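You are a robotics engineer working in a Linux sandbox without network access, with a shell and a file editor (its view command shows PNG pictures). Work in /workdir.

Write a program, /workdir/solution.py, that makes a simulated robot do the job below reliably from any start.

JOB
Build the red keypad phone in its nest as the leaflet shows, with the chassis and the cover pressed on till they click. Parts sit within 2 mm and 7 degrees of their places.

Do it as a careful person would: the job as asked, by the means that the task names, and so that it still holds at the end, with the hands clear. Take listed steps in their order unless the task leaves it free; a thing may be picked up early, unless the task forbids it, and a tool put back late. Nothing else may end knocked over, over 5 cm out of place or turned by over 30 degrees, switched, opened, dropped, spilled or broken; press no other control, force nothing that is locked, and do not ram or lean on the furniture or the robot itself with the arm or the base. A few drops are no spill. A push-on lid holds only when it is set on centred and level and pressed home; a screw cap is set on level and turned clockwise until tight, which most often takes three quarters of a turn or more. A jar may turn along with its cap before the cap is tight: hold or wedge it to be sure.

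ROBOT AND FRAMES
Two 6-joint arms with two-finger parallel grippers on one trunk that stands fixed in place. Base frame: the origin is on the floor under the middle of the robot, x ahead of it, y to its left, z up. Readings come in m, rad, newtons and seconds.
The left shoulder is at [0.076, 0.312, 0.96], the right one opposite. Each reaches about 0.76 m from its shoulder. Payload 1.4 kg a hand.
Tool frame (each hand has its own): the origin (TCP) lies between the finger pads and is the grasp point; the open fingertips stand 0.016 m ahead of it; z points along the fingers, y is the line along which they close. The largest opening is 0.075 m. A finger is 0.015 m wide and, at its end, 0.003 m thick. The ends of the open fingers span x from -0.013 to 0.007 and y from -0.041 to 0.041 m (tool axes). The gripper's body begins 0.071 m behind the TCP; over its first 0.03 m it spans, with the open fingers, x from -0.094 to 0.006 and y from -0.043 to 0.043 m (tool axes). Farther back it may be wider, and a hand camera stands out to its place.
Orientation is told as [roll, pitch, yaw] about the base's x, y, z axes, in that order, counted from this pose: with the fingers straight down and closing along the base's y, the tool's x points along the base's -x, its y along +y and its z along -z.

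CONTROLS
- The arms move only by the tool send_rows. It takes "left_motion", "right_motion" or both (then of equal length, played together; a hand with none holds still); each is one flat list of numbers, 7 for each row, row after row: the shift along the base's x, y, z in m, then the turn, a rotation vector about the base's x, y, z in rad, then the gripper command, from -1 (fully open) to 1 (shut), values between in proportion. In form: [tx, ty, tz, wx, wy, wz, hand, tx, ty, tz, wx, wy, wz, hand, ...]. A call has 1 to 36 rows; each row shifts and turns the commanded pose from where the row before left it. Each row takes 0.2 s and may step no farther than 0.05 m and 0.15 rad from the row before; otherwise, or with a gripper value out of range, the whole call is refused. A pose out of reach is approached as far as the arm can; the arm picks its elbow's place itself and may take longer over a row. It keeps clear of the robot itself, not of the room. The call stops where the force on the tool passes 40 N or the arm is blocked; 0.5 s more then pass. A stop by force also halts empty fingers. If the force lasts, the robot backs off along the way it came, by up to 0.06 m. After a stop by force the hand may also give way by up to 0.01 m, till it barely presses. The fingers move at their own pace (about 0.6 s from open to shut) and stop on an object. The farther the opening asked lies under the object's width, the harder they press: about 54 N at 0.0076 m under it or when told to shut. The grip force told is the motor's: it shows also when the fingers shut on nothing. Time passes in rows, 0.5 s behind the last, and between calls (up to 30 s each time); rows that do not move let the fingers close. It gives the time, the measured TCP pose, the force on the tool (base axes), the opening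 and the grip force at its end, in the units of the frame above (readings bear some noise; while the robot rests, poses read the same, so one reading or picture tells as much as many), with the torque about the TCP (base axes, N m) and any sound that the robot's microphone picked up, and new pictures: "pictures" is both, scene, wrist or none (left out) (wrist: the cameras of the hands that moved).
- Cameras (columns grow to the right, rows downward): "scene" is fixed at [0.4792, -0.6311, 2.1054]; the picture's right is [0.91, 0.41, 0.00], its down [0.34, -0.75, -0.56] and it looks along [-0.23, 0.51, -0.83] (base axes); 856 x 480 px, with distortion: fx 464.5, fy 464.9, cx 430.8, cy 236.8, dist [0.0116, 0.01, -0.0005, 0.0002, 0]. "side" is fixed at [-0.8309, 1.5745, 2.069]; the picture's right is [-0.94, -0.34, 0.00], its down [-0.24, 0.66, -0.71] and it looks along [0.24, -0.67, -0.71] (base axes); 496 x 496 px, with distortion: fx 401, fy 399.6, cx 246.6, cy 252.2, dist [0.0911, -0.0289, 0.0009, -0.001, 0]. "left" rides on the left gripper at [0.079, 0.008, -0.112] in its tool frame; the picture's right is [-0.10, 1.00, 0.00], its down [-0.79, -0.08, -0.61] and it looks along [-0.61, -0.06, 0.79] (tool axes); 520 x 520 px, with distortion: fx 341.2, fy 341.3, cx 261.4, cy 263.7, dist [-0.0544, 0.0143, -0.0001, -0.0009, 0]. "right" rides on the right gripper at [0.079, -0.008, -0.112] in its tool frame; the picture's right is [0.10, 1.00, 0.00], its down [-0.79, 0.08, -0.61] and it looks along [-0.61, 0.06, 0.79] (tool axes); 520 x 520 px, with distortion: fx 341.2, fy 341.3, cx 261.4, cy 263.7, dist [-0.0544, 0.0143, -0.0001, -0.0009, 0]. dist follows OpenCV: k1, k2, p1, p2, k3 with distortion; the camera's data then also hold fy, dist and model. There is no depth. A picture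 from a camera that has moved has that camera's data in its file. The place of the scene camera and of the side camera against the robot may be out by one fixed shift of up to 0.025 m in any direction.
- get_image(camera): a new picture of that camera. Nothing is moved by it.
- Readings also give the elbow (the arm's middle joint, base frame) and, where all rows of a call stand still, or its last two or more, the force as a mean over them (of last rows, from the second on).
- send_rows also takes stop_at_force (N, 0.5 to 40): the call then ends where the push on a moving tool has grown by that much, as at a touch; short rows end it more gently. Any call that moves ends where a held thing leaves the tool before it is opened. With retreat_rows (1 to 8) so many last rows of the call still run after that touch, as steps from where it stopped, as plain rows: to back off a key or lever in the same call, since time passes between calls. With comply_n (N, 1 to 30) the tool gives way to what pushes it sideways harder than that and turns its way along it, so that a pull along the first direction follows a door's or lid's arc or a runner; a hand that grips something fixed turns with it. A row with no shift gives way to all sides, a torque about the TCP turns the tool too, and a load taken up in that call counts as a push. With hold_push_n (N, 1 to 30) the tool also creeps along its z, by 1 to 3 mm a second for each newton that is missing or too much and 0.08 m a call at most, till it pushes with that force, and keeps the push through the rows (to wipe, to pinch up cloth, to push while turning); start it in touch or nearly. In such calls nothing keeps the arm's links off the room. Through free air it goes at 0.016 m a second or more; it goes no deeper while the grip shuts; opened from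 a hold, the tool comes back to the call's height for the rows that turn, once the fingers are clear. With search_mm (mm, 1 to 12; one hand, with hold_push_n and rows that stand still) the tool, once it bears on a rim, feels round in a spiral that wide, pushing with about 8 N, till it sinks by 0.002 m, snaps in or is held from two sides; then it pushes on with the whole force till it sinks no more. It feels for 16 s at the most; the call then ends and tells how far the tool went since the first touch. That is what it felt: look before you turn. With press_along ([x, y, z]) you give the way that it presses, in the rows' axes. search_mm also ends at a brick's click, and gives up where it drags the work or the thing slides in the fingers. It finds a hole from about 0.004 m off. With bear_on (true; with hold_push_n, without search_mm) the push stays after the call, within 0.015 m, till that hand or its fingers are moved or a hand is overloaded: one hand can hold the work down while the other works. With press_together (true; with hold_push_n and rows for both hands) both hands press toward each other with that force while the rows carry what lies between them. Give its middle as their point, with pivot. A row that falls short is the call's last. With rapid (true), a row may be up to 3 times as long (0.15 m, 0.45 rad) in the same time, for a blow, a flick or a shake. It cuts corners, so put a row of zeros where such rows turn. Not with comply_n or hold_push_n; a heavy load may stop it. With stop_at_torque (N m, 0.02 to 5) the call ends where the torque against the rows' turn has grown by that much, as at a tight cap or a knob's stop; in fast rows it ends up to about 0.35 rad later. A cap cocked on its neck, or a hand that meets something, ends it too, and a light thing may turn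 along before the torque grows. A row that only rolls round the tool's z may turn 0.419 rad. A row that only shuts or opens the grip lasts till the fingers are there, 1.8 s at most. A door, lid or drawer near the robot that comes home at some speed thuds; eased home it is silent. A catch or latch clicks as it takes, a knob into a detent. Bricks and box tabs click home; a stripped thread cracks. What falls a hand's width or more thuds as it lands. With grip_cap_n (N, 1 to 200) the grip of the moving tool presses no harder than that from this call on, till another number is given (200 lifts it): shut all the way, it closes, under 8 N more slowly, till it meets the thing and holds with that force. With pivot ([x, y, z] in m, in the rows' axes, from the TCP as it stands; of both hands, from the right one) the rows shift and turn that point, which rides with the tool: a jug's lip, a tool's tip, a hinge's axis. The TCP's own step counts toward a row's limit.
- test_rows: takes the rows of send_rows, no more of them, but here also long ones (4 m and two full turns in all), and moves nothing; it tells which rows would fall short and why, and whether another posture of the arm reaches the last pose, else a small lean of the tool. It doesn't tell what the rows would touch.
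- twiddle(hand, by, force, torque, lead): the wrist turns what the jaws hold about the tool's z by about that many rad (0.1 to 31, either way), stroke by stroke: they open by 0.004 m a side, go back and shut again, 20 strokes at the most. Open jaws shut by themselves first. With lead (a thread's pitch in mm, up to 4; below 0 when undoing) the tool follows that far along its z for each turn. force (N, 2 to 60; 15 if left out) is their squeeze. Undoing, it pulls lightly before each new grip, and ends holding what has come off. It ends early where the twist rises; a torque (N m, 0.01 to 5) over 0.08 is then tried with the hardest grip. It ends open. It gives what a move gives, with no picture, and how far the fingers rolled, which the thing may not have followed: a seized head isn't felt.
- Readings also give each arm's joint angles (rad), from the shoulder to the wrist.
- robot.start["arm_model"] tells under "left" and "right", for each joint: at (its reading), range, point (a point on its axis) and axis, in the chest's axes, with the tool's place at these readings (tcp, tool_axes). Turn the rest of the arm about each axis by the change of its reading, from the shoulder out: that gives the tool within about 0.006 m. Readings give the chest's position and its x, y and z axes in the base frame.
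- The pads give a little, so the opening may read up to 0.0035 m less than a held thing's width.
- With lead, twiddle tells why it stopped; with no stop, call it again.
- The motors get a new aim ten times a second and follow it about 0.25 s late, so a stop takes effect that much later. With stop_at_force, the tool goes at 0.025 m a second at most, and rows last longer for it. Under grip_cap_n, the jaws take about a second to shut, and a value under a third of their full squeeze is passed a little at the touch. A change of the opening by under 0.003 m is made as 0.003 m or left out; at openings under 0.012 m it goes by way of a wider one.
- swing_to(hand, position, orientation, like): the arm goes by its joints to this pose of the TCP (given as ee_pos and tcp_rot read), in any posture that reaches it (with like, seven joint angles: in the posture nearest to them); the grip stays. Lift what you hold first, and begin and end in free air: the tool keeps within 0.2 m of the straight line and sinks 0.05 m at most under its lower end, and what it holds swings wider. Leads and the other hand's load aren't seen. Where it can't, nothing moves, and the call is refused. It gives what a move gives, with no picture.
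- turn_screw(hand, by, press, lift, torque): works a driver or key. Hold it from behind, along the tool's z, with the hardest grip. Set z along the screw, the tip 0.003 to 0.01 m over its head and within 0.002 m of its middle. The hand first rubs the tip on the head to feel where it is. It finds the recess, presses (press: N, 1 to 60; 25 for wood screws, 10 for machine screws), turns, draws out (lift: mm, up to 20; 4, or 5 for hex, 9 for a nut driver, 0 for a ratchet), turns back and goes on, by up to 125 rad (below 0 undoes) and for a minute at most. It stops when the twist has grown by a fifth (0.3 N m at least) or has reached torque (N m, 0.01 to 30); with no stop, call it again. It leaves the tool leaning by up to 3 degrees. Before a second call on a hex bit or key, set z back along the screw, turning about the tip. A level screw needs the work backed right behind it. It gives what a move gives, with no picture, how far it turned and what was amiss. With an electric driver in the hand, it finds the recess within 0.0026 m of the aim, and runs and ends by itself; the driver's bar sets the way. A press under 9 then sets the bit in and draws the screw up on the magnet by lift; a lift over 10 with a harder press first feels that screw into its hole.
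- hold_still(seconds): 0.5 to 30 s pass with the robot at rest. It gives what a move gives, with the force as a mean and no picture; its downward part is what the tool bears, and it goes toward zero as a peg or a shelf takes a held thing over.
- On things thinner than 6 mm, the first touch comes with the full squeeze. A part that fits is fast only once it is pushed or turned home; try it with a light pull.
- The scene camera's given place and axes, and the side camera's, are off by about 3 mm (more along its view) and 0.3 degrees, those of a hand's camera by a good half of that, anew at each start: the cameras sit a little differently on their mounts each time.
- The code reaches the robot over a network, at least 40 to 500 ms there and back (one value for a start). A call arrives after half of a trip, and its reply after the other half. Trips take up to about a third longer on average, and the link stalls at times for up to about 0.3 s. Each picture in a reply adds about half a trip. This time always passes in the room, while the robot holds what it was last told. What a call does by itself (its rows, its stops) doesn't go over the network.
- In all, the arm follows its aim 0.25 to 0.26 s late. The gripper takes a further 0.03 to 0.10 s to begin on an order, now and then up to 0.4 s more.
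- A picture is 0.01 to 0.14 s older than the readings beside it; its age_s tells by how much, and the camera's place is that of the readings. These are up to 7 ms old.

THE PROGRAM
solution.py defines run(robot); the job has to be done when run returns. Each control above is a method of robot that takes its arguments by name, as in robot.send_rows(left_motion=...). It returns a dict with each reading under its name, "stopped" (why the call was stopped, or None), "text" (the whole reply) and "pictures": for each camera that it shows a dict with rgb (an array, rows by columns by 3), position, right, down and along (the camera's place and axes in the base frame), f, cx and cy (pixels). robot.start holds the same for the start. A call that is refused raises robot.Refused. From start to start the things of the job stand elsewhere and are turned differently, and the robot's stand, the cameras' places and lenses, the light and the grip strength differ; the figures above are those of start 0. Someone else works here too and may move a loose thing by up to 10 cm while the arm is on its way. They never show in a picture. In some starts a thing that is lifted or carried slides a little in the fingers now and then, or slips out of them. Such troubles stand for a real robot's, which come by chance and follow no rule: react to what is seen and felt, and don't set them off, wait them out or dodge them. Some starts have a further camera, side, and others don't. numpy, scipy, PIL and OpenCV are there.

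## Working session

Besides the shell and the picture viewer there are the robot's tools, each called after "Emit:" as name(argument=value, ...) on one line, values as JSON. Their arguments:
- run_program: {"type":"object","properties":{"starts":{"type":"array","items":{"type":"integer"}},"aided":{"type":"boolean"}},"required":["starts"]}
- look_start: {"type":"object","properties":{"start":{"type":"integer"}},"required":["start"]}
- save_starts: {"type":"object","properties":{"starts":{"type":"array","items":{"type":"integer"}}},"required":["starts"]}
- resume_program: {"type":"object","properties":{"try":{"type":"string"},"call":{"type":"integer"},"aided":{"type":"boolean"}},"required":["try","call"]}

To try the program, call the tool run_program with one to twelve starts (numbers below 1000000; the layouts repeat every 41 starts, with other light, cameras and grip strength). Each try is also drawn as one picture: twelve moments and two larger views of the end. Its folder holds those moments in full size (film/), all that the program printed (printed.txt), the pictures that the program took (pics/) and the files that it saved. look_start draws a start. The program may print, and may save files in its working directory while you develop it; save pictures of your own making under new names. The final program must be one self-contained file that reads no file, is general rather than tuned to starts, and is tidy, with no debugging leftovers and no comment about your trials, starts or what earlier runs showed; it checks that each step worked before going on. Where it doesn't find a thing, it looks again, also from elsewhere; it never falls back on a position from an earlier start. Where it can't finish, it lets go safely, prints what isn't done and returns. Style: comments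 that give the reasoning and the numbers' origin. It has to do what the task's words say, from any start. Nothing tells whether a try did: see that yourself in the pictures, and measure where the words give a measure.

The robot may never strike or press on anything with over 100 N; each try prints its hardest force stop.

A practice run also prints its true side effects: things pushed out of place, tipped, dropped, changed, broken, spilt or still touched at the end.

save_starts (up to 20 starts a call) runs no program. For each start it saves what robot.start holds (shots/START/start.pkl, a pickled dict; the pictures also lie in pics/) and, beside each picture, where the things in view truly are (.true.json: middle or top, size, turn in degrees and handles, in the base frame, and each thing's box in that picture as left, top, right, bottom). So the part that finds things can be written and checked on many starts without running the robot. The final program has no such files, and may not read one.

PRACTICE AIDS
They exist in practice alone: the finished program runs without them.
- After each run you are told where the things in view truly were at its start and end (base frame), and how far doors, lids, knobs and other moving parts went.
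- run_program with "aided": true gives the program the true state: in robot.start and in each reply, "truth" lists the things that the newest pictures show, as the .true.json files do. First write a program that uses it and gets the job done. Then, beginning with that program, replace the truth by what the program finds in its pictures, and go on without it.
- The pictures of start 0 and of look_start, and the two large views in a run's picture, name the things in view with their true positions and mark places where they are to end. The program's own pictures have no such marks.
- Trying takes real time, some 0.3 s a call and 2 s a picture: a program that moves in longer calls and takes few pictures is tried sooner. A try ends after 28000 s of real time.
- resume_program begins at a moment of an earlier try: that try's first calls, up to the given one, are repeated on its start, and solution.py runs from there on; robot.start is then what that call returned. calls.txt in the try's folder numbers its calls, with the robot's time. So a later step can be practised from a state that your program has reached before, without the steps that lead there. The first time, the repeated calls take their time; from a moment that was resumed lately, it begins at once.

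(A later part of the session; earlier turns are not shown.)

Emit:
run_program(starts=[3,6,11,63,65,73,74,75,78], aided=true)

```text
start 3: the program ran to its end; ended at 126 s after 133 calls; force stops 0; side effects: none; picture: runs/045_start3/film.png
truly, at the start (base frame, m): face shell middle [0.239, 0.249, 0.755], turned -84.0 degrees; earpiece middle [0.463, 0.316, 0.752], turned -84.0 degrees; display middle [0.398, 0.309, 0.752], turned -84.0 degrees; keypad middle [0.407, 0.225, 0.752], turned -84.0 degrees; main board middle [0.325, 0.258, 0.751], turned -84.0 degrees; camera middle [0.473, -0.168, 0.753], turned -104.0 degrees; torch lamp middle [0.463, -0.211, 0.753], turned -104.0 degrees; loudspeaker middle [0.378, -0.272, 0.753], turned -104.0 degrees; vibration motor middle [0.452, -0.253, 0.753], turned -104.0 degrees; small battery middle [0.405, -0.161, 0.753], turned -104.0 degrees; aerial middle [0.39, -0.222, 0.753], turned -104.0 degrees; test card middle [0.442, -0.296, 0.75], turned -104.0 degrees; chassis middle [0.211, -0.25, 0.749], turned -105.0 degrees; battery cover middle [0.238, 0.021, 0.744], turned 158.0 degrees; blue parts mat middle [0.341, -0.203, 0.745], turned -104.0 degrees; blue parts mat middle [0.347, 0.261, 0.745], turned -84.0 degrees
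truly, at the end (base frame, m): face shell middle [0.239, 0.249, 0.755], turned -84.0 degrees; earpiece middle [0.463, 0.316, 0.752], turned -84.0 degrees; display middle [0.398, 0.309, 0.752], turned -84.0 degrees; keypad middle [0.407, 0.225, 0.752], turned -84.0 degrees; microphone middle [0.472, 0.232, 0.752], turned -84.0 degrees; main board middle [0.325, 0.258, 0.751], turned -84.0 degrees; camera middle [0.474, -0.168, 0.753], turned -104.0 degrees; torch lamp middle [0.463, -0.211, 0.753], turned -104.0 degrees; loudspeaker middle [0.378, -0.272, 0.753], turned -104.0 degrees; vibration motor middle [0.453, -0.253, 0.753], turned -104.0 degrees; small battery middle [0.405, -0.162, 0.753], turned -104.0 degrees; aerial middle [0.391, -0.222, 0.753], turned -104.0 degrees; test card middle [0.443, -0.296, 0.75], turned -104.0 degrees; chassis middle [0.27, -0.295, 0.748], turned -107.0 degrees; battery cover middle [0.238, 0.021, 0.744], turned 158.0 degrees; thumb nut middle [0.269, 0.494, 0.747], turned -90.0 degrees
    ~~~~^^^^^^^^^^^^^^^^^^^^^^^^^^^^^^^^^^^^^^^^^^^^^^^^^^^^^^^^^^^^^^^^^^^^^^^^^^^^^^^^^^^^^^^^^^^^^^^^^^^^^^^^^^^^^^^^^^^^^^^^^^^^^^^^^^^^^^^^^^^^^^^^^^^^^^^^^^^^^
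  File "solution.py", line 1870, in note
    print(f"[{DEV['calls']}|{DEV['looks']}|{DEV['clock']:.0f}]", *[f'{x:.2f}' if isinstance(x, (float, np.floating)) else (f'({x[0]:.2g} {x[1]})' if isinstance(x, tuple) else x) for x in a], file=fh)
                                                                                                                              ^^^^^^^^^^
ValueError: Unknown format code 'g' for object of type 'str'

start 6: the program ran to its end; ended at 57 s after 9 calls; force stops 0; side effects: none; picture: runs/045_start6/film.png
truly, at the start (base frame, m): face shell middle [0.248, 0.152, 0.755], turned -84.0 degrees; earpiece middle [0.473, 0.217, 0.752], turned -84.0 degrees; display middle [0.407, 0.21, 0.752], turned -84.0 degrees; keypad middle [0.415, 0.126, 0.752], turned -84.0 degrees; microphone middle [0.481, 0.133, 0.752], turned -84.0 degrees; main board middle [0.334, 0.16, 0.751], turned -84.0 degrees; camera middle [0.441, -0.214, 0.753], turned -83.0 degrees; torch lamp middle [0.447, -0.258, 0.753], turned -83.0 degrees; loudspeaker middle [0.389, -0.345, 0.753], turned -83.0 degrees; vibration motor middle [0.452, -0.301, 0.753], turned -83.0 degrees; small battery middle [0.375, -0.232, 0.753], turned -83.0 degrees; aerial middle [0.383, -0.294, 0.753], turned -83.0 degrees; test card middle [0.458, -0.345, 0.75], turned -83.0 degrees; chassis middle [0.282, -0.398, 0.749], turned -156.0 degrees; battery cover middle [0.218, -0.065, 0.744], turned -81.0 degrees; blue parts mat middle [0.355, 0.163, 0.745], turned -84.0 degrees
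truly, at the end (base frame, m): face shell middle [0.248, 0.152, 0.755], turned -84.0 degrees; earpiece middle [0.473, 0.217, 0.752], turned -84.0 degrees; display middle [0.407, 0.21, 0.752], turned -84.0 degrees; keypad middle [0.415, 0.126, 0.752], turned -84.0 degrees; microphone middle [0.481, 0.133, 0.752], turned -84.0 degrees; main board middle [0.334, 0.16, 0.751], turned -84.0 degrees; camera middle [0.441, -0.214, 0.753], turned -83.0 degrees; torch lamp middle [0.447, -0.258, 0.753], turned -83.0 degrees; loudspeaker middle [0.389, -0.345, 0.753], turned -83.0 degrees; vibration motor middle [0.452, -0.301, 0.753], turned -83.0 degrees; small battery middle [0.375, -0.232, 0.753], turned -83.0 degrees; aerial middle [0.383, -0.294, 0.753], turned -83.0 degrees; test card middle [0.458, -0.345, 0.75], turned -83.0 degrees; chassis middle [0.282, -0.398, 0.749], turned -156.0 degrees; battery cover middle [0.218, -0.065, 0.744], turned -81.0 degrees; thumb nut middle [0.269, 0.402, 0.747], turned -90.0 degrees
    ~~~~^^^^^^^^^^^^^^^^^^^^^^^^^^^^^^^^^^^^^^^^^^^^^^^^^^^^^^^^^^^^^^^^^^^^^^^^^^^^^^^^^^^^^^^^^^^^^^^^^^^^^^^^^^^^^^^^^^^^^^^^^^^^^^^^^^^^^^^^^^^^^^^^^^^^^^^^^^^^^
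  File "solution.py", line 1870, in note
    print(f"[{DEV['calls']}|{DEV['looks']}|{DEV['clock']:.0f}]", *[f'{x:.2f}' if isinstance(x, (float, np.floating)) else (f'({x[0]:.2g} {x[1]})' if isinstance(x, tuple) else x) for x in a], file=fh)
                                                                                                                              ^^^^^^^^^^
ValueError: Unknown format code 'g' for object of type 'str'

start 11: the program ran to its end; ended at 58 s after 9 calls; force stops 0; side effects: none; picture: runs/045_start11/film.png
truly, at the start (base frame, m): face shell middle [0.246, 0.292, 0.755], turned -98.0 degrees; earpiece middle [0.479, 0.301, 0.752], turned -98.0 degrees; display middle [0.414, 0.311, 0.752], turned -98.0 degrees; keypad middle [0.402, 0.227, 0.752], turned -98.0 degrees; microphone middle [0.468, 0.218, 0.752], turned -98.0 degrees; main board middle [0.331, 0.28, 0.751], turned -98.0 degrees; camera middle [0.478, -0.152, 0.753], turned -89.0 degrees; torch lamp middle [0.479, -0.196, 0.753], turned -89.0 degrees; loudspeaker middle [0.413, -0.278, 0.753], turned -89.0 degrees; vibration motor middle [0.48, -0.24, 0.753], turned -89.0 degrees; small battery middle [0.41, -0.164, 0.753], turned -89.0 degrees; aerial middle [0.411, -0.226, 0.753], turned -89.0 degrees; test card middle [0.481, -0.284, 0.75], turned -89.0 degrees; chassis middle [0.243, -0.308, 0.749], turned -89.0 degrees; battery cover middle [0.231, 0.053, 0.744], turned 92.0 degrees; blue parts mat middle [0.359, -0.221, 0.745], turned -89.0 degrees
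truly, at the end (base frame, m): face shell middle [0.246, 0.292, 0.755], turned -98.0 degrees; earpiece middle [0.479, 0.301, 0.752], turned -98.0 degrees; display middle [0.414, 0.311, 0.752], turned -98.0 degrees; keypad middle [0.402, 0.227, 0.752], turned -98.0 degrees; microphone middle [0.468, 0.218, 0.752], turned -98.0 degrees; main board middle [0.331, 0.28, 0.751], turned -98.0 degrees; camera middle [0.478, -0.152, 0.753], turned -89.0 degrees; torch lamp middle [0.479, -0.196, 0.753], turned -89.0 degrees; loudspeaker middle [0.413, -0.278, 0.753], turned -89.0 degrees; vibration motor middle [0.48, -0.24, 0.753], turned -89.0 degrees; small battery middle [0.41, -0.164, 0.753], turned -89.0 degrees; aerial middle [0.411, -0.226, 0.753], turned -89.0 degrees; test card middle [0.481, -0.284, 0.75], turned -89.0 degrees; chassis middle [0.243, -0.308, 0.749], turned -89.0 degrees; battery cover middle [0.231, 0.053, 0.744], turned 92.0 degrees; thumb nut middle [0.269, 0.444, 0.747], turned -90.0 degrees
    ~~~~^^^^^^^^^^^^^^^^^^^^^^^^^^^^^^^^^^^^^^^^^^^^^^^^^^^^^^^^^^^^^^^^^^^^^^^^^^^^^^^^^^^^^^^^^^^^^^^^^^^^^^^^^^^^^^^^^^^^^^^^^^^^^^^^^^^^^^^^^^^^^^^^^^^^^^^^^^^^^
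  File "solution.py", line 1870, in note
    print(f"[{DEV['calls']}|{DEV['looks']}|{DEV['clock']:.0f}]", *[f'{x:.2f}' if isinstance(x, (float, np.floating)) else (f'({x[0]:.2g} {x[1]})' if isinstance(x, tuple) else x) for x in a], file=fh)
                                                                                                                              ^^^^^^^^^^
ValueError: Unknown format code 'g' for object of type 'str'

start 63: the program ran to its end; ended at 171 s after 287 calls; force stops 0; side effects: none; picture: runs/045_start63/film.png
truly, at the start (base frame, m): face shell middle [0.236, 0.202, 0.755], turned -95.0 degrees; display middle [0.403, 0.228, 0.752], turned -95.0 degrees; keypad middle [0.395, 0.145, 0.752], turned -95.0 degrees; microphone middle [0.461, 0.139, 0.752], turned -95.0 degrees; main board middle [0.322, 0.194, 0.751], turned -95.0 degrees; camera middle [0.496, -0.159, 0.753], turned -88.0 degrees; torch lamp middle [0.498, -0.203, 0.753], turned -88.0 degrees; loudspeaker middle [0.434, -0.286, 0.753], turned -88.0 degrees; vibration motor middle [0.5, -0.247, 0.753], turned -88.0 degrees; small battery middle [0.429, -0.172, 0.753], turned -88.0 degrees; aerial middle [0.431, -0.234, 0.753], turned -88.0 degrees; test card middle [0.502, -0.291, 0.75], turned -88.0 degrees; chassis middle [0.189, -0.112, 0.746], turned 90.0 degrees; battery cover middle [0.265, -0.274, 0.747], turned 17.0 degrees; blue parts mat middle [0.343, 0.192, 0.745], turned -95.0 degrees; blue parts mat middle [0.379, -0.231, 0.745], turned -88.0 degrees
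truly, at the end (base frame, m): face shell middle [0.236, 0.202, 0.755], turned -95.0 degrees; earpiece middle [0.469, 0.222, 0.752], turned -95.0 degrees; display middle [0.403, 0.228, 0.752], turned -95.0 degrees; keypad middle [0.395, 0.145, 0.752], turned -95.0 degrees; microphone middle [0.461, 0.139, 0.752], turned -95.0 degrees; main board middle [0.322, 0.194, 0.751], turned -95.0 degrees; loudspeaker middle [0.483, -0.305, 0.753], turned -95.0 degrees; vibration motor middle [0.555, -0.275, 0.753], turned -95.0 degrees; small battery middle [0.496, -0.193, 0.753], turned -95.0 degrees; aerial middle [0.49, -0.253, 0.753], turned -95.0 degrees; test card middle [0.55, -0.319, 0.75], turned -96.0 degrees; chassis middle [0.279, -0.103, 0.746], turned 84.0 degrees; battery cover middle [0.32, -0.268, 0.747], turned 7.0 degrees; thumb nut middle [0.269, 0.394, 0.747], turned -90.0 degrees; thumb nut middle [0.269, 0.452, 0.747], turned -90.0 degrees; stop sleeve middle [0.339, 0.404, 0.752], turned -90.0 degrees
    ~~~~^^^^^^^^^^^^^^^^^^^^^^^^^^^^^^^^^^^^^^^^^^^^^^^^^^^^^^^^^^^^^^^^^^^^^^^^^^^^^^^^^^^^^^^^^^^^^^^^^^^^^^^^^^^^^^^^^^^^^^^^^^^^^^^^^^^^^^^^^^^^^^^^^^^^^^^^^^^^^
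  File "solution.py", line 1870, in note
    print(f"[{DEV['calls']}|{DEV['looks']}|{DEV['clock']:.0f}]", *[f'{x:.2f}' if isinstance(x, (float, np.floating)) else (f'({x[0]:.2g} {x[1]})' if isinstance(x, tuple) else x) for x in a], file=fh)
                                                                                                                              ^^^^^^^^^^
ValueError: Unknown format code 'g' for object of type 'str'

start 65: the program ran to its end; ended at 131 s after 161 calls; force stops 0; side effects: none; picture: runs/045_start65/film.png
truly, at the start (base frame, m): face shell middle [0.285, 0.33, 0.755], turned -95.0 degrees; earpiece middle [0.518, 0.351, 0.752], turned -95.0 degrees; display middle [0.452, 0.357, 0.752], turned -95.0 degrees; keypad middle [0.445, 0.273, 0.752], turned -95.0 degrees; microphone middle [0.511, 0.268, 0.752], turned -95.0 degrees; main board middle [0.371, 0.322, 0.751], turned -95.0 degrees; camera middle [0.495, -0.098, 0.753], turned -96.0 degrees; torch lamp middle [0.491, -0.141, 0.753], turned -96.0 degrees; loudspeaker middle [0.415, -0.214, 0.753], turned -96.0 degrees; vibration motor middle [0.486, -0.185, 0.753], turned -96.0 degrees; small battery middle [0.426, -0.101, 0.753], turned -96.0 degrees; aerial middle [0.42, -0.163, 0.753], turned -96.0 degrees; test card middle [0.482, -0.229, 0.75], turned -96.0 degrees; chassis middle [0.221, -0.183, 0.748], turned -109.0 degrees; battery cover middle [0.321, -0.043, 0.747], turned -41.0 degrees; blue parts mat middle [0.369, -0.152, 0.745], turned -96.0 degrees
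truly, at the end (base frame, m): face shell middle [0.285, 0.33, 0.755], turned -95.0 degrees; earpiece middle [0.518, 0.351, 0.752], turned -95.0 degrees; display middle [0.452, 0.357, 0.752], turned -95.0 degrees; keypad middle [0.445, 0.273, 0.752], turned -95.0 degrees; main board middle [0.371, 0.322, 0.751], turned -95.0 degrees; camera middle [0.495, -0.098, 0.753], turned -96.0 degrees; loudspeaker middle [0.415, -0.214, 0.753], turned -96.0 degrees; vibration motor middle [0.487, -0.185, 0.753], turned -96.0 degrees; small battery middle [0.426, -0.101, 0.753], turned -96.0 degrees; aerial middle [0.42, -0.163, 0.753], turned -96.0 degrees; test card middle [0.482, -0.229, 0.75], turned -96.0 degrees; chassis middle [0.249, -0.216, 0.749], turned -160.0 degrees; battery cover middle [0.321, -0.043, 0.747], turned -41.0 degrees; thumb nut middle [0.269, 0.494, 0.747], turned -90.0 degrees; stop sleeve middle [0.339, 0.504, 0.752], turned -90.0 degrees; blue parts mat middle [0.393, 0.32, 0.745], turned -95.0 degrees
    ~~~~^^^^^^^^^^^^^^^^^^^^^^^^^^^^^^^^^^^^^^^^^^^^^^^^^^^^^^^^^^^^^^^^^^^^^^^^^^^^^^^^^^^^^^^^^^^^^^^^^^^^^^^^^^^^^^^^^^^^^^^^^^^^^^^^^^^^^^^^^^^^^^^^^^^^^^^^^^^^^
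  File "solution.py", line 1870, in note
    print(f"[{DEV['calls']}|{DEV['looks']}|{DEV['clock']:.0f}]", *[f'{x:.2f}' if isinstance(x, (float, np.floating)) else (f'({x[0]:.2g} {x[1]})' if isinstance(x, tuple) else x) for x in a], file=fh)
                                                                                                                              ^^^^^^^^^^
ValueError: Unknown format code 'g' for object of type 'str'

start 73: the program ran to its end; ended at 57 s after 9 calls; force stops 0; side effects: none; picture: runs/045_start73/film.png
truly, at the start (base frame, m): face shell middle [0.243, 0.22, 0.755], turned -102.0 degrees; earpiece middle [0.477, 0.212, 0.752], turned -102.0 degrees; display middle [0.412, 0.226, 0.752], turned -102.0 degrees; keypad middle [0.394, 0.144, 0.752], turned -102.0 degrees; microphone middle [0.459, 0.13, 0.752], turned -102.0 degrees; main board middle [0.327, 0.202, 0.751], turned -102.0 degrees; camera middle [0.486, -0.17, 0.753], turned -89.0 degrees; torch lamp middle [0.487, -0.214, 0.753], turned -89.0 degrees; loudspeaker middle [0.421, -0.295, 0.753], turned -89.0 degrees; vibration motor middle [0.488, -0.258, 0.753], turned -89.0 degrees; small battery middle [0.418, -0.181, 0.753], turned -89.0 degrees; aerial middle [0.42, -0.243, 0.753], turned -89.0 degrees; test card middle [0.489, -0.302, 0.75], turned -89.0 degrees; chassis middle [0.239, -0.12, 0.748], turned 166.0 degrees; battery cover middle [0.204, -0.317, 0.746], turned 99.0 degrees; blue parts mat middle [0.349, 0.197, 0.745], turned -102.0 degrees
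truly, at the end (base frame, m): face shell middle [0.243, 0.22, 0.755], turned -102.0 degrees; earpiece middle [0.477, 0.212, 0.752], turned -102.0 degrees; display middle [0.412, 0.226, 0.752], turned -102.0 degrees; keypad middle [0.394, 0.144, 0.752], turned -102.0 degrees; microphone middle [0.459, 0.13, 0.752], turned -102.0 degrees; main board middle [0.327, 0.202, 0.751], turned -102.0 degrees; camera middle [0.486, -0.17, 0.753], turned -89.0 degrees; torch lamp middle [0.487, -0.214, 0.753], turned -89.0 degrees; loudspeaker middle [0.421, -0.295, 0.753], turned -89.0 degrees; vibration motor middle [0.488, -0.258, 0.753], turned -89.0 degrees; small battery middle [0.418, -0.181, 0.753], turned -89.0 degrees; aerial middle [0.42, -0.243, 0.753], turned -89.0 degrees; test card middle [0.489, -0.302, 0.75], turned -89.0 degrees; chassis middle [0.239, -0.12, 0.748], turned 166.0 degrees; battery cover middle [0.204, -0.317, 0.746], turned 99.0 degrees; blue parts mat middle [0.368, -0.238, 0.745], turned -89.0 degrees
    ~~~~^^^^^^^^^^^^^^^^^^^^^^^^^^^^^^^^^^^^^^^^^^^^^^^^^^^^^^^^^^^^^^^^^^^^^^^^^^^^^^^^^^^^^^^^^^^^^^^^^^^^^^^^^^^^^^^^^^^^^^^^^^^^^^^^^^^^^^^^^^^^^^^^^^^^^^^^^^^^^
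  File "solution.py", line 1870, in note
    print(f"[{DEV['calls']}|{DEV['looks']}|{DEV['clock']:.0f}]", *[f'{x:.2f}' if isinstance(x, (float, np.floating)) else (f'({x[0]:.2g} {x[1]})' if isinstance(x, tuple) else x) for x in a], file=fh)
                                                                                                                              ^^^^^^^^^^
ValueError: Unknown format code 'g' for object of type 'str'

start 74: the program ran to its end; ended at 62 s after 8 calls; force stops 0; side effects: none; picture: runs/045_start74/film.png
truly, at the start (base frame, m): face shell middle [0.381, 0.254, 0.755], turned -98.0 degrees; display middle [0.55, 0.272, 0.752], turned -98.0 degrees; keypad middle [0.538, 0.189, 0.752], turned -98.0 degrees; microphone middle [0.603, 0.179, 0.752], turned -98.0 degrees; main board middle [0.466, 0.242, 0.751], turned -98.0 degrees; camera middle [0.584, -0.142, 0.753], turned -90.0 degrees; torch lamp middle [0.584, -0.186, 0.753], turned -90.0 degrees; loudspeaker middle [0.516, -0.266, 0.753], turned -90.0 degrees; vibration motor middle [0.584, -0.23, 0.753], turned -90.0 degrees; small battery middle [0.516, -0.152, 0.753], turned -90.0 degrees; aerial middle [0.516, -0.214, 0.753], turned -90.0 degrees; test card middle [0.584, -0.274, 0.75], turned -90.0 degrees; chassis middle [0.322, -0.283, 0.748], turned -117.0 degrees; battery cover middle [0.693, -0.3, 0.744], turned -103.0 degrees; blue parts mat middle [0.488, 0.239, 0.745], turned -98.0 degrees; blue parts mat middle [0.464, -0.208, 0.745], turned -90.0 degrees
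truly, at the end (base frame, m): face shell middle [0.381, 0.254, 0.755], turned -98.0 degrees; earpiece middle [0.615, 0.263, 0.752], turned -98.0 degrees; display middle [0.55, 0.272, 0.752], turned -98.0 degrees; keypad middle [0.538, 0.189, 0.752], turned -98.0 degrees; microphone middle [0.603, 0.179, 0.752], turned -98.0 degrees; main board middle [0.466, 0.242, 0.751], turned -98.0 degrees; camera middle [0.584, -0.142, 0.753], turned -90.0 degrees; torch lamp middle [0.584, -0.186, 0.753], turned -90.0 degrees; loudspeaker middle [0.516, -0.266, 0.753], turned -90.0 degrees; vibration motor middle [0.584, -0.23, 0.753], turned -90.0 degrees; small battery middle [0.516, -0.152, 0.753], turned -90.0 degrees; aerial middle [0.516, -0.214, 0.753], turned -90.0 degrees; test card middle [0.584, -0.274, 0.75], turned -90.0 degrees; chassis middle [0.322, -0.283, 0.748], turned -117.0 degrees; battery cover middle [0.693, -0.3, 0.744], turned -103.0 degrees; blue parts mat middle [0.464, -0.208, 0.745], turned -90.0 degrees
    ~~~~^^^^^^^^^^^^^^^^^^^^^^^^^^^^^^^^^^^^^^^^^^^^^^^^^^^^^^^^^^^^^^^^^^^^^^^^^^^^^^^^^^^^^^^^^^^^^^^^^^^^^^^^^^^^^^^^^^^^^^^^^^^^^^^^^^^^^^^^^^^^^^^^^^^^^^^^^^^^^
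  File "solution.py", line 1870, in note
    print(f"[{DEV['calls']}|{DEV['looks']}|{DEV['clock']:.0f}]", *[f'{x:.2f}' if isinstance(x, (float, np.floating)) else (f'({x[0]:.2g} {x[1]})' if isinstance(x, tuple) else x) for x in a], file=fh)
                                                                                                                              ^^^^^^^^^^
ValueError: Unknown format code 'g' for object of type 'str'

start 75: the program ran to its end; ended at 62 s after 9 calls; force stops 0; side effects: none; picture: runs/045_start75/film.png
truly, at the start (base frame, m): face shell middle [0.261, 0.24, 0.755], turned -96.0 degrees; earpiece middle [0.494, 0.258, 0.752], turned -96.0 degrees; display middle [0.428, 0.265, 0.752], turned -96.0 degrees; keypad middle [0.42, 0.181, 0.752], turned -96.0 degrees; microphone middle [0.485, 0.174, 0.752], turned -96.0 degrees; main board middle [0.346, 0.231, 0.751], turned -96.0 degrees; camera middle [0.475, -0.131, 0.753], turned -88.0 degrees; torch lamp middle [0.476, -0.175, 0.753], turned -88.0 degrees; loudspeaker middle [0.411, -0.257, 0.753], turned -88.0 degrees; vibration motor middle [0.478, -0.219, 0.753], turned -88.0 degrees; small battery middle [0.408, -0.143, 0.753], turned -88.0 degrees; aerial middle [0.409, -0.205, 0.753], turned -88.0 degrees; test card middle [0.479, -0.263, 0.75], turned -88.0 degrees; chassis middle [0.371, -0.333, 0.747], turned 151.0 degrees; battery cover middle [0.186, -0.063, 0.746], turned -84.0 degrees; blue parts mat middle [0.357, -0.2, 0.745], turned -88.0 degrees
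truly, at the end (base frame, m): face shell middle [0.261, 0.24, 0.755], turned -96.0 degrees; earpiece middle [0.494, 0.258, 0.752], turned -96.0 degrees; display middle [0.428, 0.265, 0.752], turned -96.0 degrees; keypad middle [0.42, 0.181, 0.752], turned -96.0 degrees; microphone middle [0.485, 0.174, 0.752], turned -96.0 degrees; main board middle [0.346, 0.231, 0.751], turned -96.0 degrees; camera middle [0.475, -0.131, 0.753], turned -88.0 degrees; torch lamp middle [0.476, -0.175, 0.753], turned -88.0 degrees; loudspeaker middle [0.411, -0.257, 0.753], turned -88.0 degrees; vibration motor middle [0.478, -0.219, 0.753], turned -88.0 degrees; small battery middle [0.408, -0.143, 0.753], turned -88.0 degrees; aerial middle [0.409, -0.205, 0.753], turned -88.0 degrees; test card middle [0.479, -0.263, 0.75], turned -88.0 degrees; chassis middle [0.371, -0.333, 0.747], turned 151.0 degrees; battery cover middle [0.186, -0.063, 0.746], turned -84.0 degrees; thumb nut middle [0.269, 0.444, 0.747], turned -90.0 degrees
    ~~~~^^^^^^^^^^^^^^^^^^^^^^^^^^^^^^^^^^^^^^^^^^^^^^^^^^^^^^^^^^^^^^^^^^^^^^^^^^^^^^^^^^^^^^^^^^^^^^^^^^^^^^^^^^^^^^^^^^^^^^^^^^^^^^^^^^^^^^^^^^^^^^^^^^^^^^^^^^^^^
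  File "solution.py", line 1870, in note
    print(f"[{DEV['calls']}|{DEV['looks']}|{DEV['clock']:.0f}]", *[f'{x:.2f}' if isinstance(x, (float, np.floating)) else (f'({x[0]:.2g} {x[1]})' if isinstance(x, tuple) else x) for x in a], file=fh)
                                                                                                                              ^^^^^^^^^^
ValueError: Unknown format code 'g' for object of type 'str'

start 78: the program ran to its end; ended at 61 s after 8 calls; force stops 0; side effects: none; picture: runs/045_start78/film.png
truly, at the start (base frame, m): face shell middle [0.334, 0.16, 0.755], turned -89.0 degrees; display middle [0.497, 0.206, 0.752], turned -89.0 degrees; keypad middle [0.499, 0.122, 0.752], turned -89.0 degrees; main board middle [0.42, 0.162, 0.751], turned -89.0 degrees; camera middle [0.598, -0.275, 0.753], turned -85.0 degrees; loudspeaker middle [0.541, -0.404, 0.753], turned -85.0 degrees; vibration motor middle [0.605, -0.363, 0.753], turned -85.0 degrees; small battery middle [0.531, -0.291, 0.753], turned -85.0 degrees; aerial middle [0.536, -0.353, 0.753], turned -85.0 degrees; test card middle [0.609, -0.406, 0.75], turned -85.0 degrees; chassis middle [0.396, -0.298, 0.749], turned -38.0 degrees; battery cover middle [0.588, -0.16, 0.744], turned 116.0 degrees; thumb nut middle [0.369, 0.402, 0.747], turned -90.0 degrees; thumb nut middle [0.369, 0.46, 0.747], turned -90.0 degrees; thumb nut middle [0.369, 0.344, 0.747], turned -90.0 degrees; thumb nut middle [0.369, 0.518, 0.747], turned -90.0 degrees
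truly, at the end (base frame, m): face shell middle [0.334, 0.16, 0.755], turned -89.0 degrees; earpiece middle [0.563, 0.208, 0.752], turned -89.0 degrees; display middle [0.497, 0.206, 0.752], turned -89.0 degrees; keypad middle [0.499, 0.122, 0.752], turned -89.0 degrees; main board middle [0.42, 0.162, 0.751], turned -89.0 degrees; camera middle [0.598, -0.275, 0.753], turned -85.0 degrees; torch lamp middle [0.602, -0.319, 0.753], turned -85.0 degrees; loudspeaker middle [0.541, -0.404, 0.753], turned -85.0 degrees; small battery middle [0.531, -0.291, 0.753], turned -85.0 degrees; aerial middle [0.536, -0.353, 0.753], turned -85.0 degrees; test card middle [0.609, -0.406, 0.75], turned -85.0 degrees; chassis middle [0.396, -0.298, 0.749], turned -38.0 degrees; battery cover middle [0.588, -0.16, 0.744], turned 116.0 degrees; blue parts mat middle [0.484, -0.351, 0.745], turned -85.0 degrees; thumb nut middle [0.369, 0.402, 0.747], turned -90.0 degrees; thumb nut middle [0.369, 0.344, 0.747], turned -90.0 degrees
    ~~~~^^^^^^^^^^^^^^^^^^^^^^^^^^^^^^^^^^^^^^^^^^^^^^^^^^^^^^^^^^^^^^^^^^^^^^^^^^^^^^^^^^^^^^^^^^^^^^^^^^^^^^^^^^^^^^^^^^^^^^^^^^^^^^^^^^^^^^^^^^^^^^^^^^^^^^^^^^^^^
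  File "solution.py", line 1870, in note
    print(f"[{DEV['calls']}|{DEV['looks']}|{DEV['clock']:.0f}]", *[f'{x:.2f}' if isinstance(x, (float, np.floating)) else (f'({x[0]:.2g} {x[1]})' if isinstance(x, tuple) else x) for x in a], file=fh)
                                                                                                                              ^^^^^^^^^^
ValueError: Unknown format code 'g' for object of type 'str'
```

```bash
cd /workdir; sed -i "s/if isinstance(x, tuple) else x)/if isinstance(x, tuple) and len(x) == 2 else x)/" dev/hooks.py; for s in 3 63 65; do echo == $s; grep -v "make out" runs/045_start$s/log.txt | cut -c1-200 | tail -24; done; cat tools/looks.py
```

```text
== 3
[104|6|64]    reply: right hand would fall short: row 3 (row 3: the arm would meet the robot's body; short by 0.01 m and 0.017 rad; no clear posture reaches the last pose from here; it does with the t
[105|6|64]    reply: right hand would fall short: row 3 (row 3: the arm would meet the robot's body; short by 0.004 m and 0.0 rad; no clear posture reaches the last pose from here; it does with the to
[106|6|64]    reply: right hand would fall short: row 3 (row 3: the arm would meet the robot's body; short by 0.021 m and 0.035 rad; no clear posture reaches the last pose from here; it does with the 
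[108|6|64]    reply: right hand would fall short: row 3 (row 3: the arm would meet the robot's body; short by 0.013 m and 0.0 rad; another posture of the arm reaches the last pose)
[109|6|64]    reply: right hand would fall short: row 3, 4, 5, 6 (row 3: the arm would meet the robot's body; short by 0.039 m and 0.035 rad; no clear posture reaches the last pose from here; it does 
[110|6|64] swing right [ 173.0 -217.0  762.3] [ 242.3 -238.5  762.3] [ 0.0 10.0  0.0] [ 237.6 -274.3] -150.14 T[211 -250 3 y-105 t0]
[114|7|94]   at  [0.2 0.5 0.1] [1.8 0.5 0.4]
[115|7|95]   at  [-0.6 -1.3 -0.9] [1.2 0.5 0.3]
[116|7|96]   at  [ 2.7 -0.1  1.4] [ 3.9  0.6 -1.1]
[117|7|98]   at  [4.0 0.6 1.2] [ 9.3  0.5 -2.9]
[118|7|99]   at  [ 5.3 -0.1  1.1] [13.7  0.7 -3.6]
[119|7|100]   at  [ 8.6 -0.1  1.0] [16.3  0.6 -4.5]
[120|7|102]   at  [ 9.4 -0.3  0.9] [16.1  0.4 -4.8]
[121|7|103]   at  [12.6  0.5  0.9] [20.7 -0.1 -5.5]
[122|7|105]   at  [13.6  0.4  0.4] [21.8 -0.4 -5.4]
[123|7|106]   at  [10.3 -0.5  0.7] [18.4  0.1 -5.8]
[124|7|108]   at  [11.8  1.0  0.5] [19.6  0.0 -6.1]
[125|7|110]   at  [12.4  1.3  0.5] [20.5 -1.6 -6.5]
[126|7|111]   at  [12.3  0.4  0.3] [20.6 -3.1 -6.7]
[127|7|113]   at  [14.1  1.5  0.2] [22.1 -4.7 -6.9]
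[128|7|115]   at  [12.2 -0.2  0.4] [20.3 -4.6 -7.0]
[129|7|116]   at  [12.2  0.4  0.6] [20.2 -5.0 -7.6]
[132|9|122]    weak look chassis None
[132|9|122] swung [ 268.2 -297.0  742.6] -106.56 T[270 -295 0 y-107 t2]
== 63
[260|7|135]   at  [ 3.6 -1.4  3.3] [  9.0   1.6 -10.5]
[261|7|137]   at  [ 3.5 -0.5  3.6] [ 11.7   2.2 -11.3]
[262|7|138]   at  [2.9 0.9 3.0] [ 11.4   1.6 -10.8]
[263|7|140]   at  [4.3 0.2 3.7] [ 12.5   1.4 -11.5]
[264|7|141]   at  [3.7 0.0 3.3] [ 12.0   1.5 -11.2]
[265|7|143]   at  [ 3.7 -0.6  3.2] [ 12.0   2.2 -11.1]
[266|7|144]   at  [3.9 0.1 3.8] [ 12.1   2.3 -11.6]
[267|7|146]   at  [ 5.1 -0.0  3.3] [ 13.5   2.5 -11.2]
[268|7|147]   at  [2.3 1.1 3.9] [ 10.6   1.6 -11.7]
[269|7|149]   at  [ 3.3 -0.2  3.4] [ 11.3   2.3 -11.3]
[270|7|150]   at  [ 5.1 -2.2  3.3] [ 13.3   4.6 -11.3]
[271|7|152]   at  [ 4.3 -0.3  3.8] [ 12.6   5.4 -11.6]
[272|7|153]   at  [3.7 1.8 4.4] [ 12.0   4.0 -12.2]
[273|7|155]   at  [3.3 1.1 4.4] [ 11.8   2.7 -12.4]
[276|9|161]    weak look chassis None
[276|9|161] swung [ 251.8 -106.4  741.9] 90.82 T[279 -103 0 y84 t0]
[277|9|161]    reply: right hand would fall short: row 5, 6 (row 5: the arm would meet the robot's body; short by 0.024 m and 0.646 rad; another posture of the arm reaches the last pose)
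[278|9|161]    reply: right hand would fall short: row 5, 6 (row 5: the arm would meet the robot's body; short by 0.022 m and 0.349 rad; no clear posture reaches the last pose from here; it does with 
[279|9|161]    reply: right hand would fall short: row 5, 6 (row 5: the arm would meet the robot's body; short by 0.02 m and 0.541 rad; another posture of the arm reaches the last pose)
[280|9|161]    reply: right hand would fall short: row 4, 5, 6 (row 4: the arm would meet the robot's body; short by 0.005 m and 0.157 rad; another posture of the arm reaches the last pose)
[281|9|161]    reply: right hand would fall short: row 5, 6 (row 5: the arm would meet the robot's body; short by 0.027 m and 0.716 rad; no clear posture reaches the last pose from here; it does with 
[282|9|161]    reply: right hand would fall short: row 5, 6 (row 5: the arm would meet the robot's body; short by 0.023 m and 0.367 rad; no clear posture reaches the last pose from here; it does with 
[283|9|161]    reply: right hand would fall short: row 5, 6 (row 5: the arm would meet the robot's body; short by 0.02 m and 0.314 rad; no clear posture reaches the last pose from here; it does with t
[284|9|161]    reply: right hand would fall short: row 4, 5, 6 (row 4: the arm would meet the robot's body; short by 0.004 m and 0.122 rad; another posture of the arm reaches the last pose)
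== 65
[129|6|65]    reply: right hand would fall short: row 3 (row 3: the arm would meet the robot's body; short by 0.007 m and 0.017 rad; no clear posture reaches the last pose from here; it does with the 
[130|6|65]    reply: right hand would fall short: row 3 (row 3: the arm would meet the robot's body; short by 0.019 m and 0.035 rad; no clear posture reaches the last pose from here; it does with the 
[131|6|65]    reply: left hand would fall short: row 3 (row 3: the arm would meet the robot's body; short by 0.009 m and 0.0 rad; no clear posture reaches the last pose from here; it does with the too
[134|6|65] swing left [ 196.5 -118.7  761.9] [ 263.1 -145.1  761.8] [0.0 0.0 0.0] [ 232.2 -189.6] -154.81 T[221 -183 0 y-109 t3]
[139|7|99]   at  [-0.6  0.5 -0.1] [ 1.7 -0.7 -1.5]
[140|7|100]   at  [-0.6  0.3  0.5] [ 1.6  0.1 -2.0]
[141|7|101]   at  [2.0 0.7 1.5] [ 3.7 -0.6 -3.5]
[142|7|102]   at  [0.1 0.2 0.0] [ 4.7 -0.5 -3.7]
[143|7|103]   at  [ 0.8 -0.2 -0.3] [ 5.6 -0.4 -3.4]
[144|7|104]   at  [-1.1  0.0 -0.5] [ 4.0 -0.5 -2.8]
[145|7|105]   at  [-1.6 -0.3 -0.6] [ 2.9  0.0 -2.3]
[146|7|106]   at  [-0.7 -0.6 -0.4] [ 1.6  0.2 -1.8]
[147|7|107]   at  [0.1 0.2 0.5] [ 1.9  0.1 -2.3]
[148|7|108]   at  [-0.0  0.2 -0.4] [ 2.0 -0.1 -1.9]
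[149|7|109]   at  [-0.9  0.2  0.7] [ 1.8  0.0 -2.7]
[150|7|110]   at  [-0.6 -0.3 -0.5] [ 1.3  0.4 -2.3]
[151|7|111]   at  [ 0.8 -0.6  0.4] [ 1.9  0.8 -2.6]
[152|7|112]   at  [0.7 2.0 0.2] [ 2.5 -1.3 -2.8]
[153|7|113]   at  [0.1 0.2 0.2] [ 3.1 -1.1 -3.2]
[154|7|114]   at  [-0.9 -1.8 -0.5] [ 2.5  0.8 -2.7]
[157|9|120]    weak look chassis None
[157|9|120] swung [ 247.5 -210.8  743.1] -161.05 T[249 -216 3 y-160 t0]
[159|9|130]    reply: right hand would fall short: row 3 (row 3: the arm would meet the robot's body; short by 0.01 m and 0.017 rad; another posture of the arm reaches the last pose)
[160|9|130]    reply: right hand would fall short: row 3, 4, 5 (row 3: the arm would meet the robot's body; short by 0.022 m and 0.035 rad; another posture of the arm reaches the last pose)
import lib; from lib import *
# usage: looks.py run n1 n2 ... [-c halfsize] [-s scale] [-r] raw
a=sys.argv[1:]; run=glob.glob(f'/workdir/runs/{a[0]}*')[0]; half=130; sc=2; raw='-r' in a; cols=3
if '-c' in a: i=a.index('-c'); half=int(a[i+1]); del a[i:i+2]
if '-s' in a: i=a.index('-s'); sc=int(a[i+1]); del a[i:i+2]
if '-n' in a: i=a.index('-n'); cols=int(a[i+1]); del a[i:i+2]
ims=[]
for n in [x for x in a[1:] if x!='-r']:
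    L=pickle.load(open(f'{run}/looks/{int(n):03d}.pkl','rb')); rgb=cv2.imdecode(L['pic']['rgb'],1)
    im=cv2.resize(rgb[...,::-1],None,fx=sc,fy=sc,interpolation=cv2.INTER_CUBIC).copy(); e=L['edges']
    if e and not raw:
        for p,b,w,t in zip(e['u'],e['r'],e['w'],e['t']):
            c=(0,255,0) if abs(b)<1 and w>.25*t else ((255,0,255) if w>.25*t else (255,255,0))
            cv2.circle(im,tuple((((p+.5)*sc-.5)*8).astype(int)),4+sc*2,c,-1,cv2.LINE_AA,3)
    if half<260:
        cx,cy=260,max(half,235); im=im[(cy-half)*sc:(cy+half)*sc,(cx-half)*sc:(cx+half)*sc]
    im=np.ascontiguousarray(im[::-1,::-1]); cv2.putText(im,n,(5,20),0,.7,(0,255,255),2); ims.append(im)
sheet('p.png',ims,min(cols,len(ims)))
```

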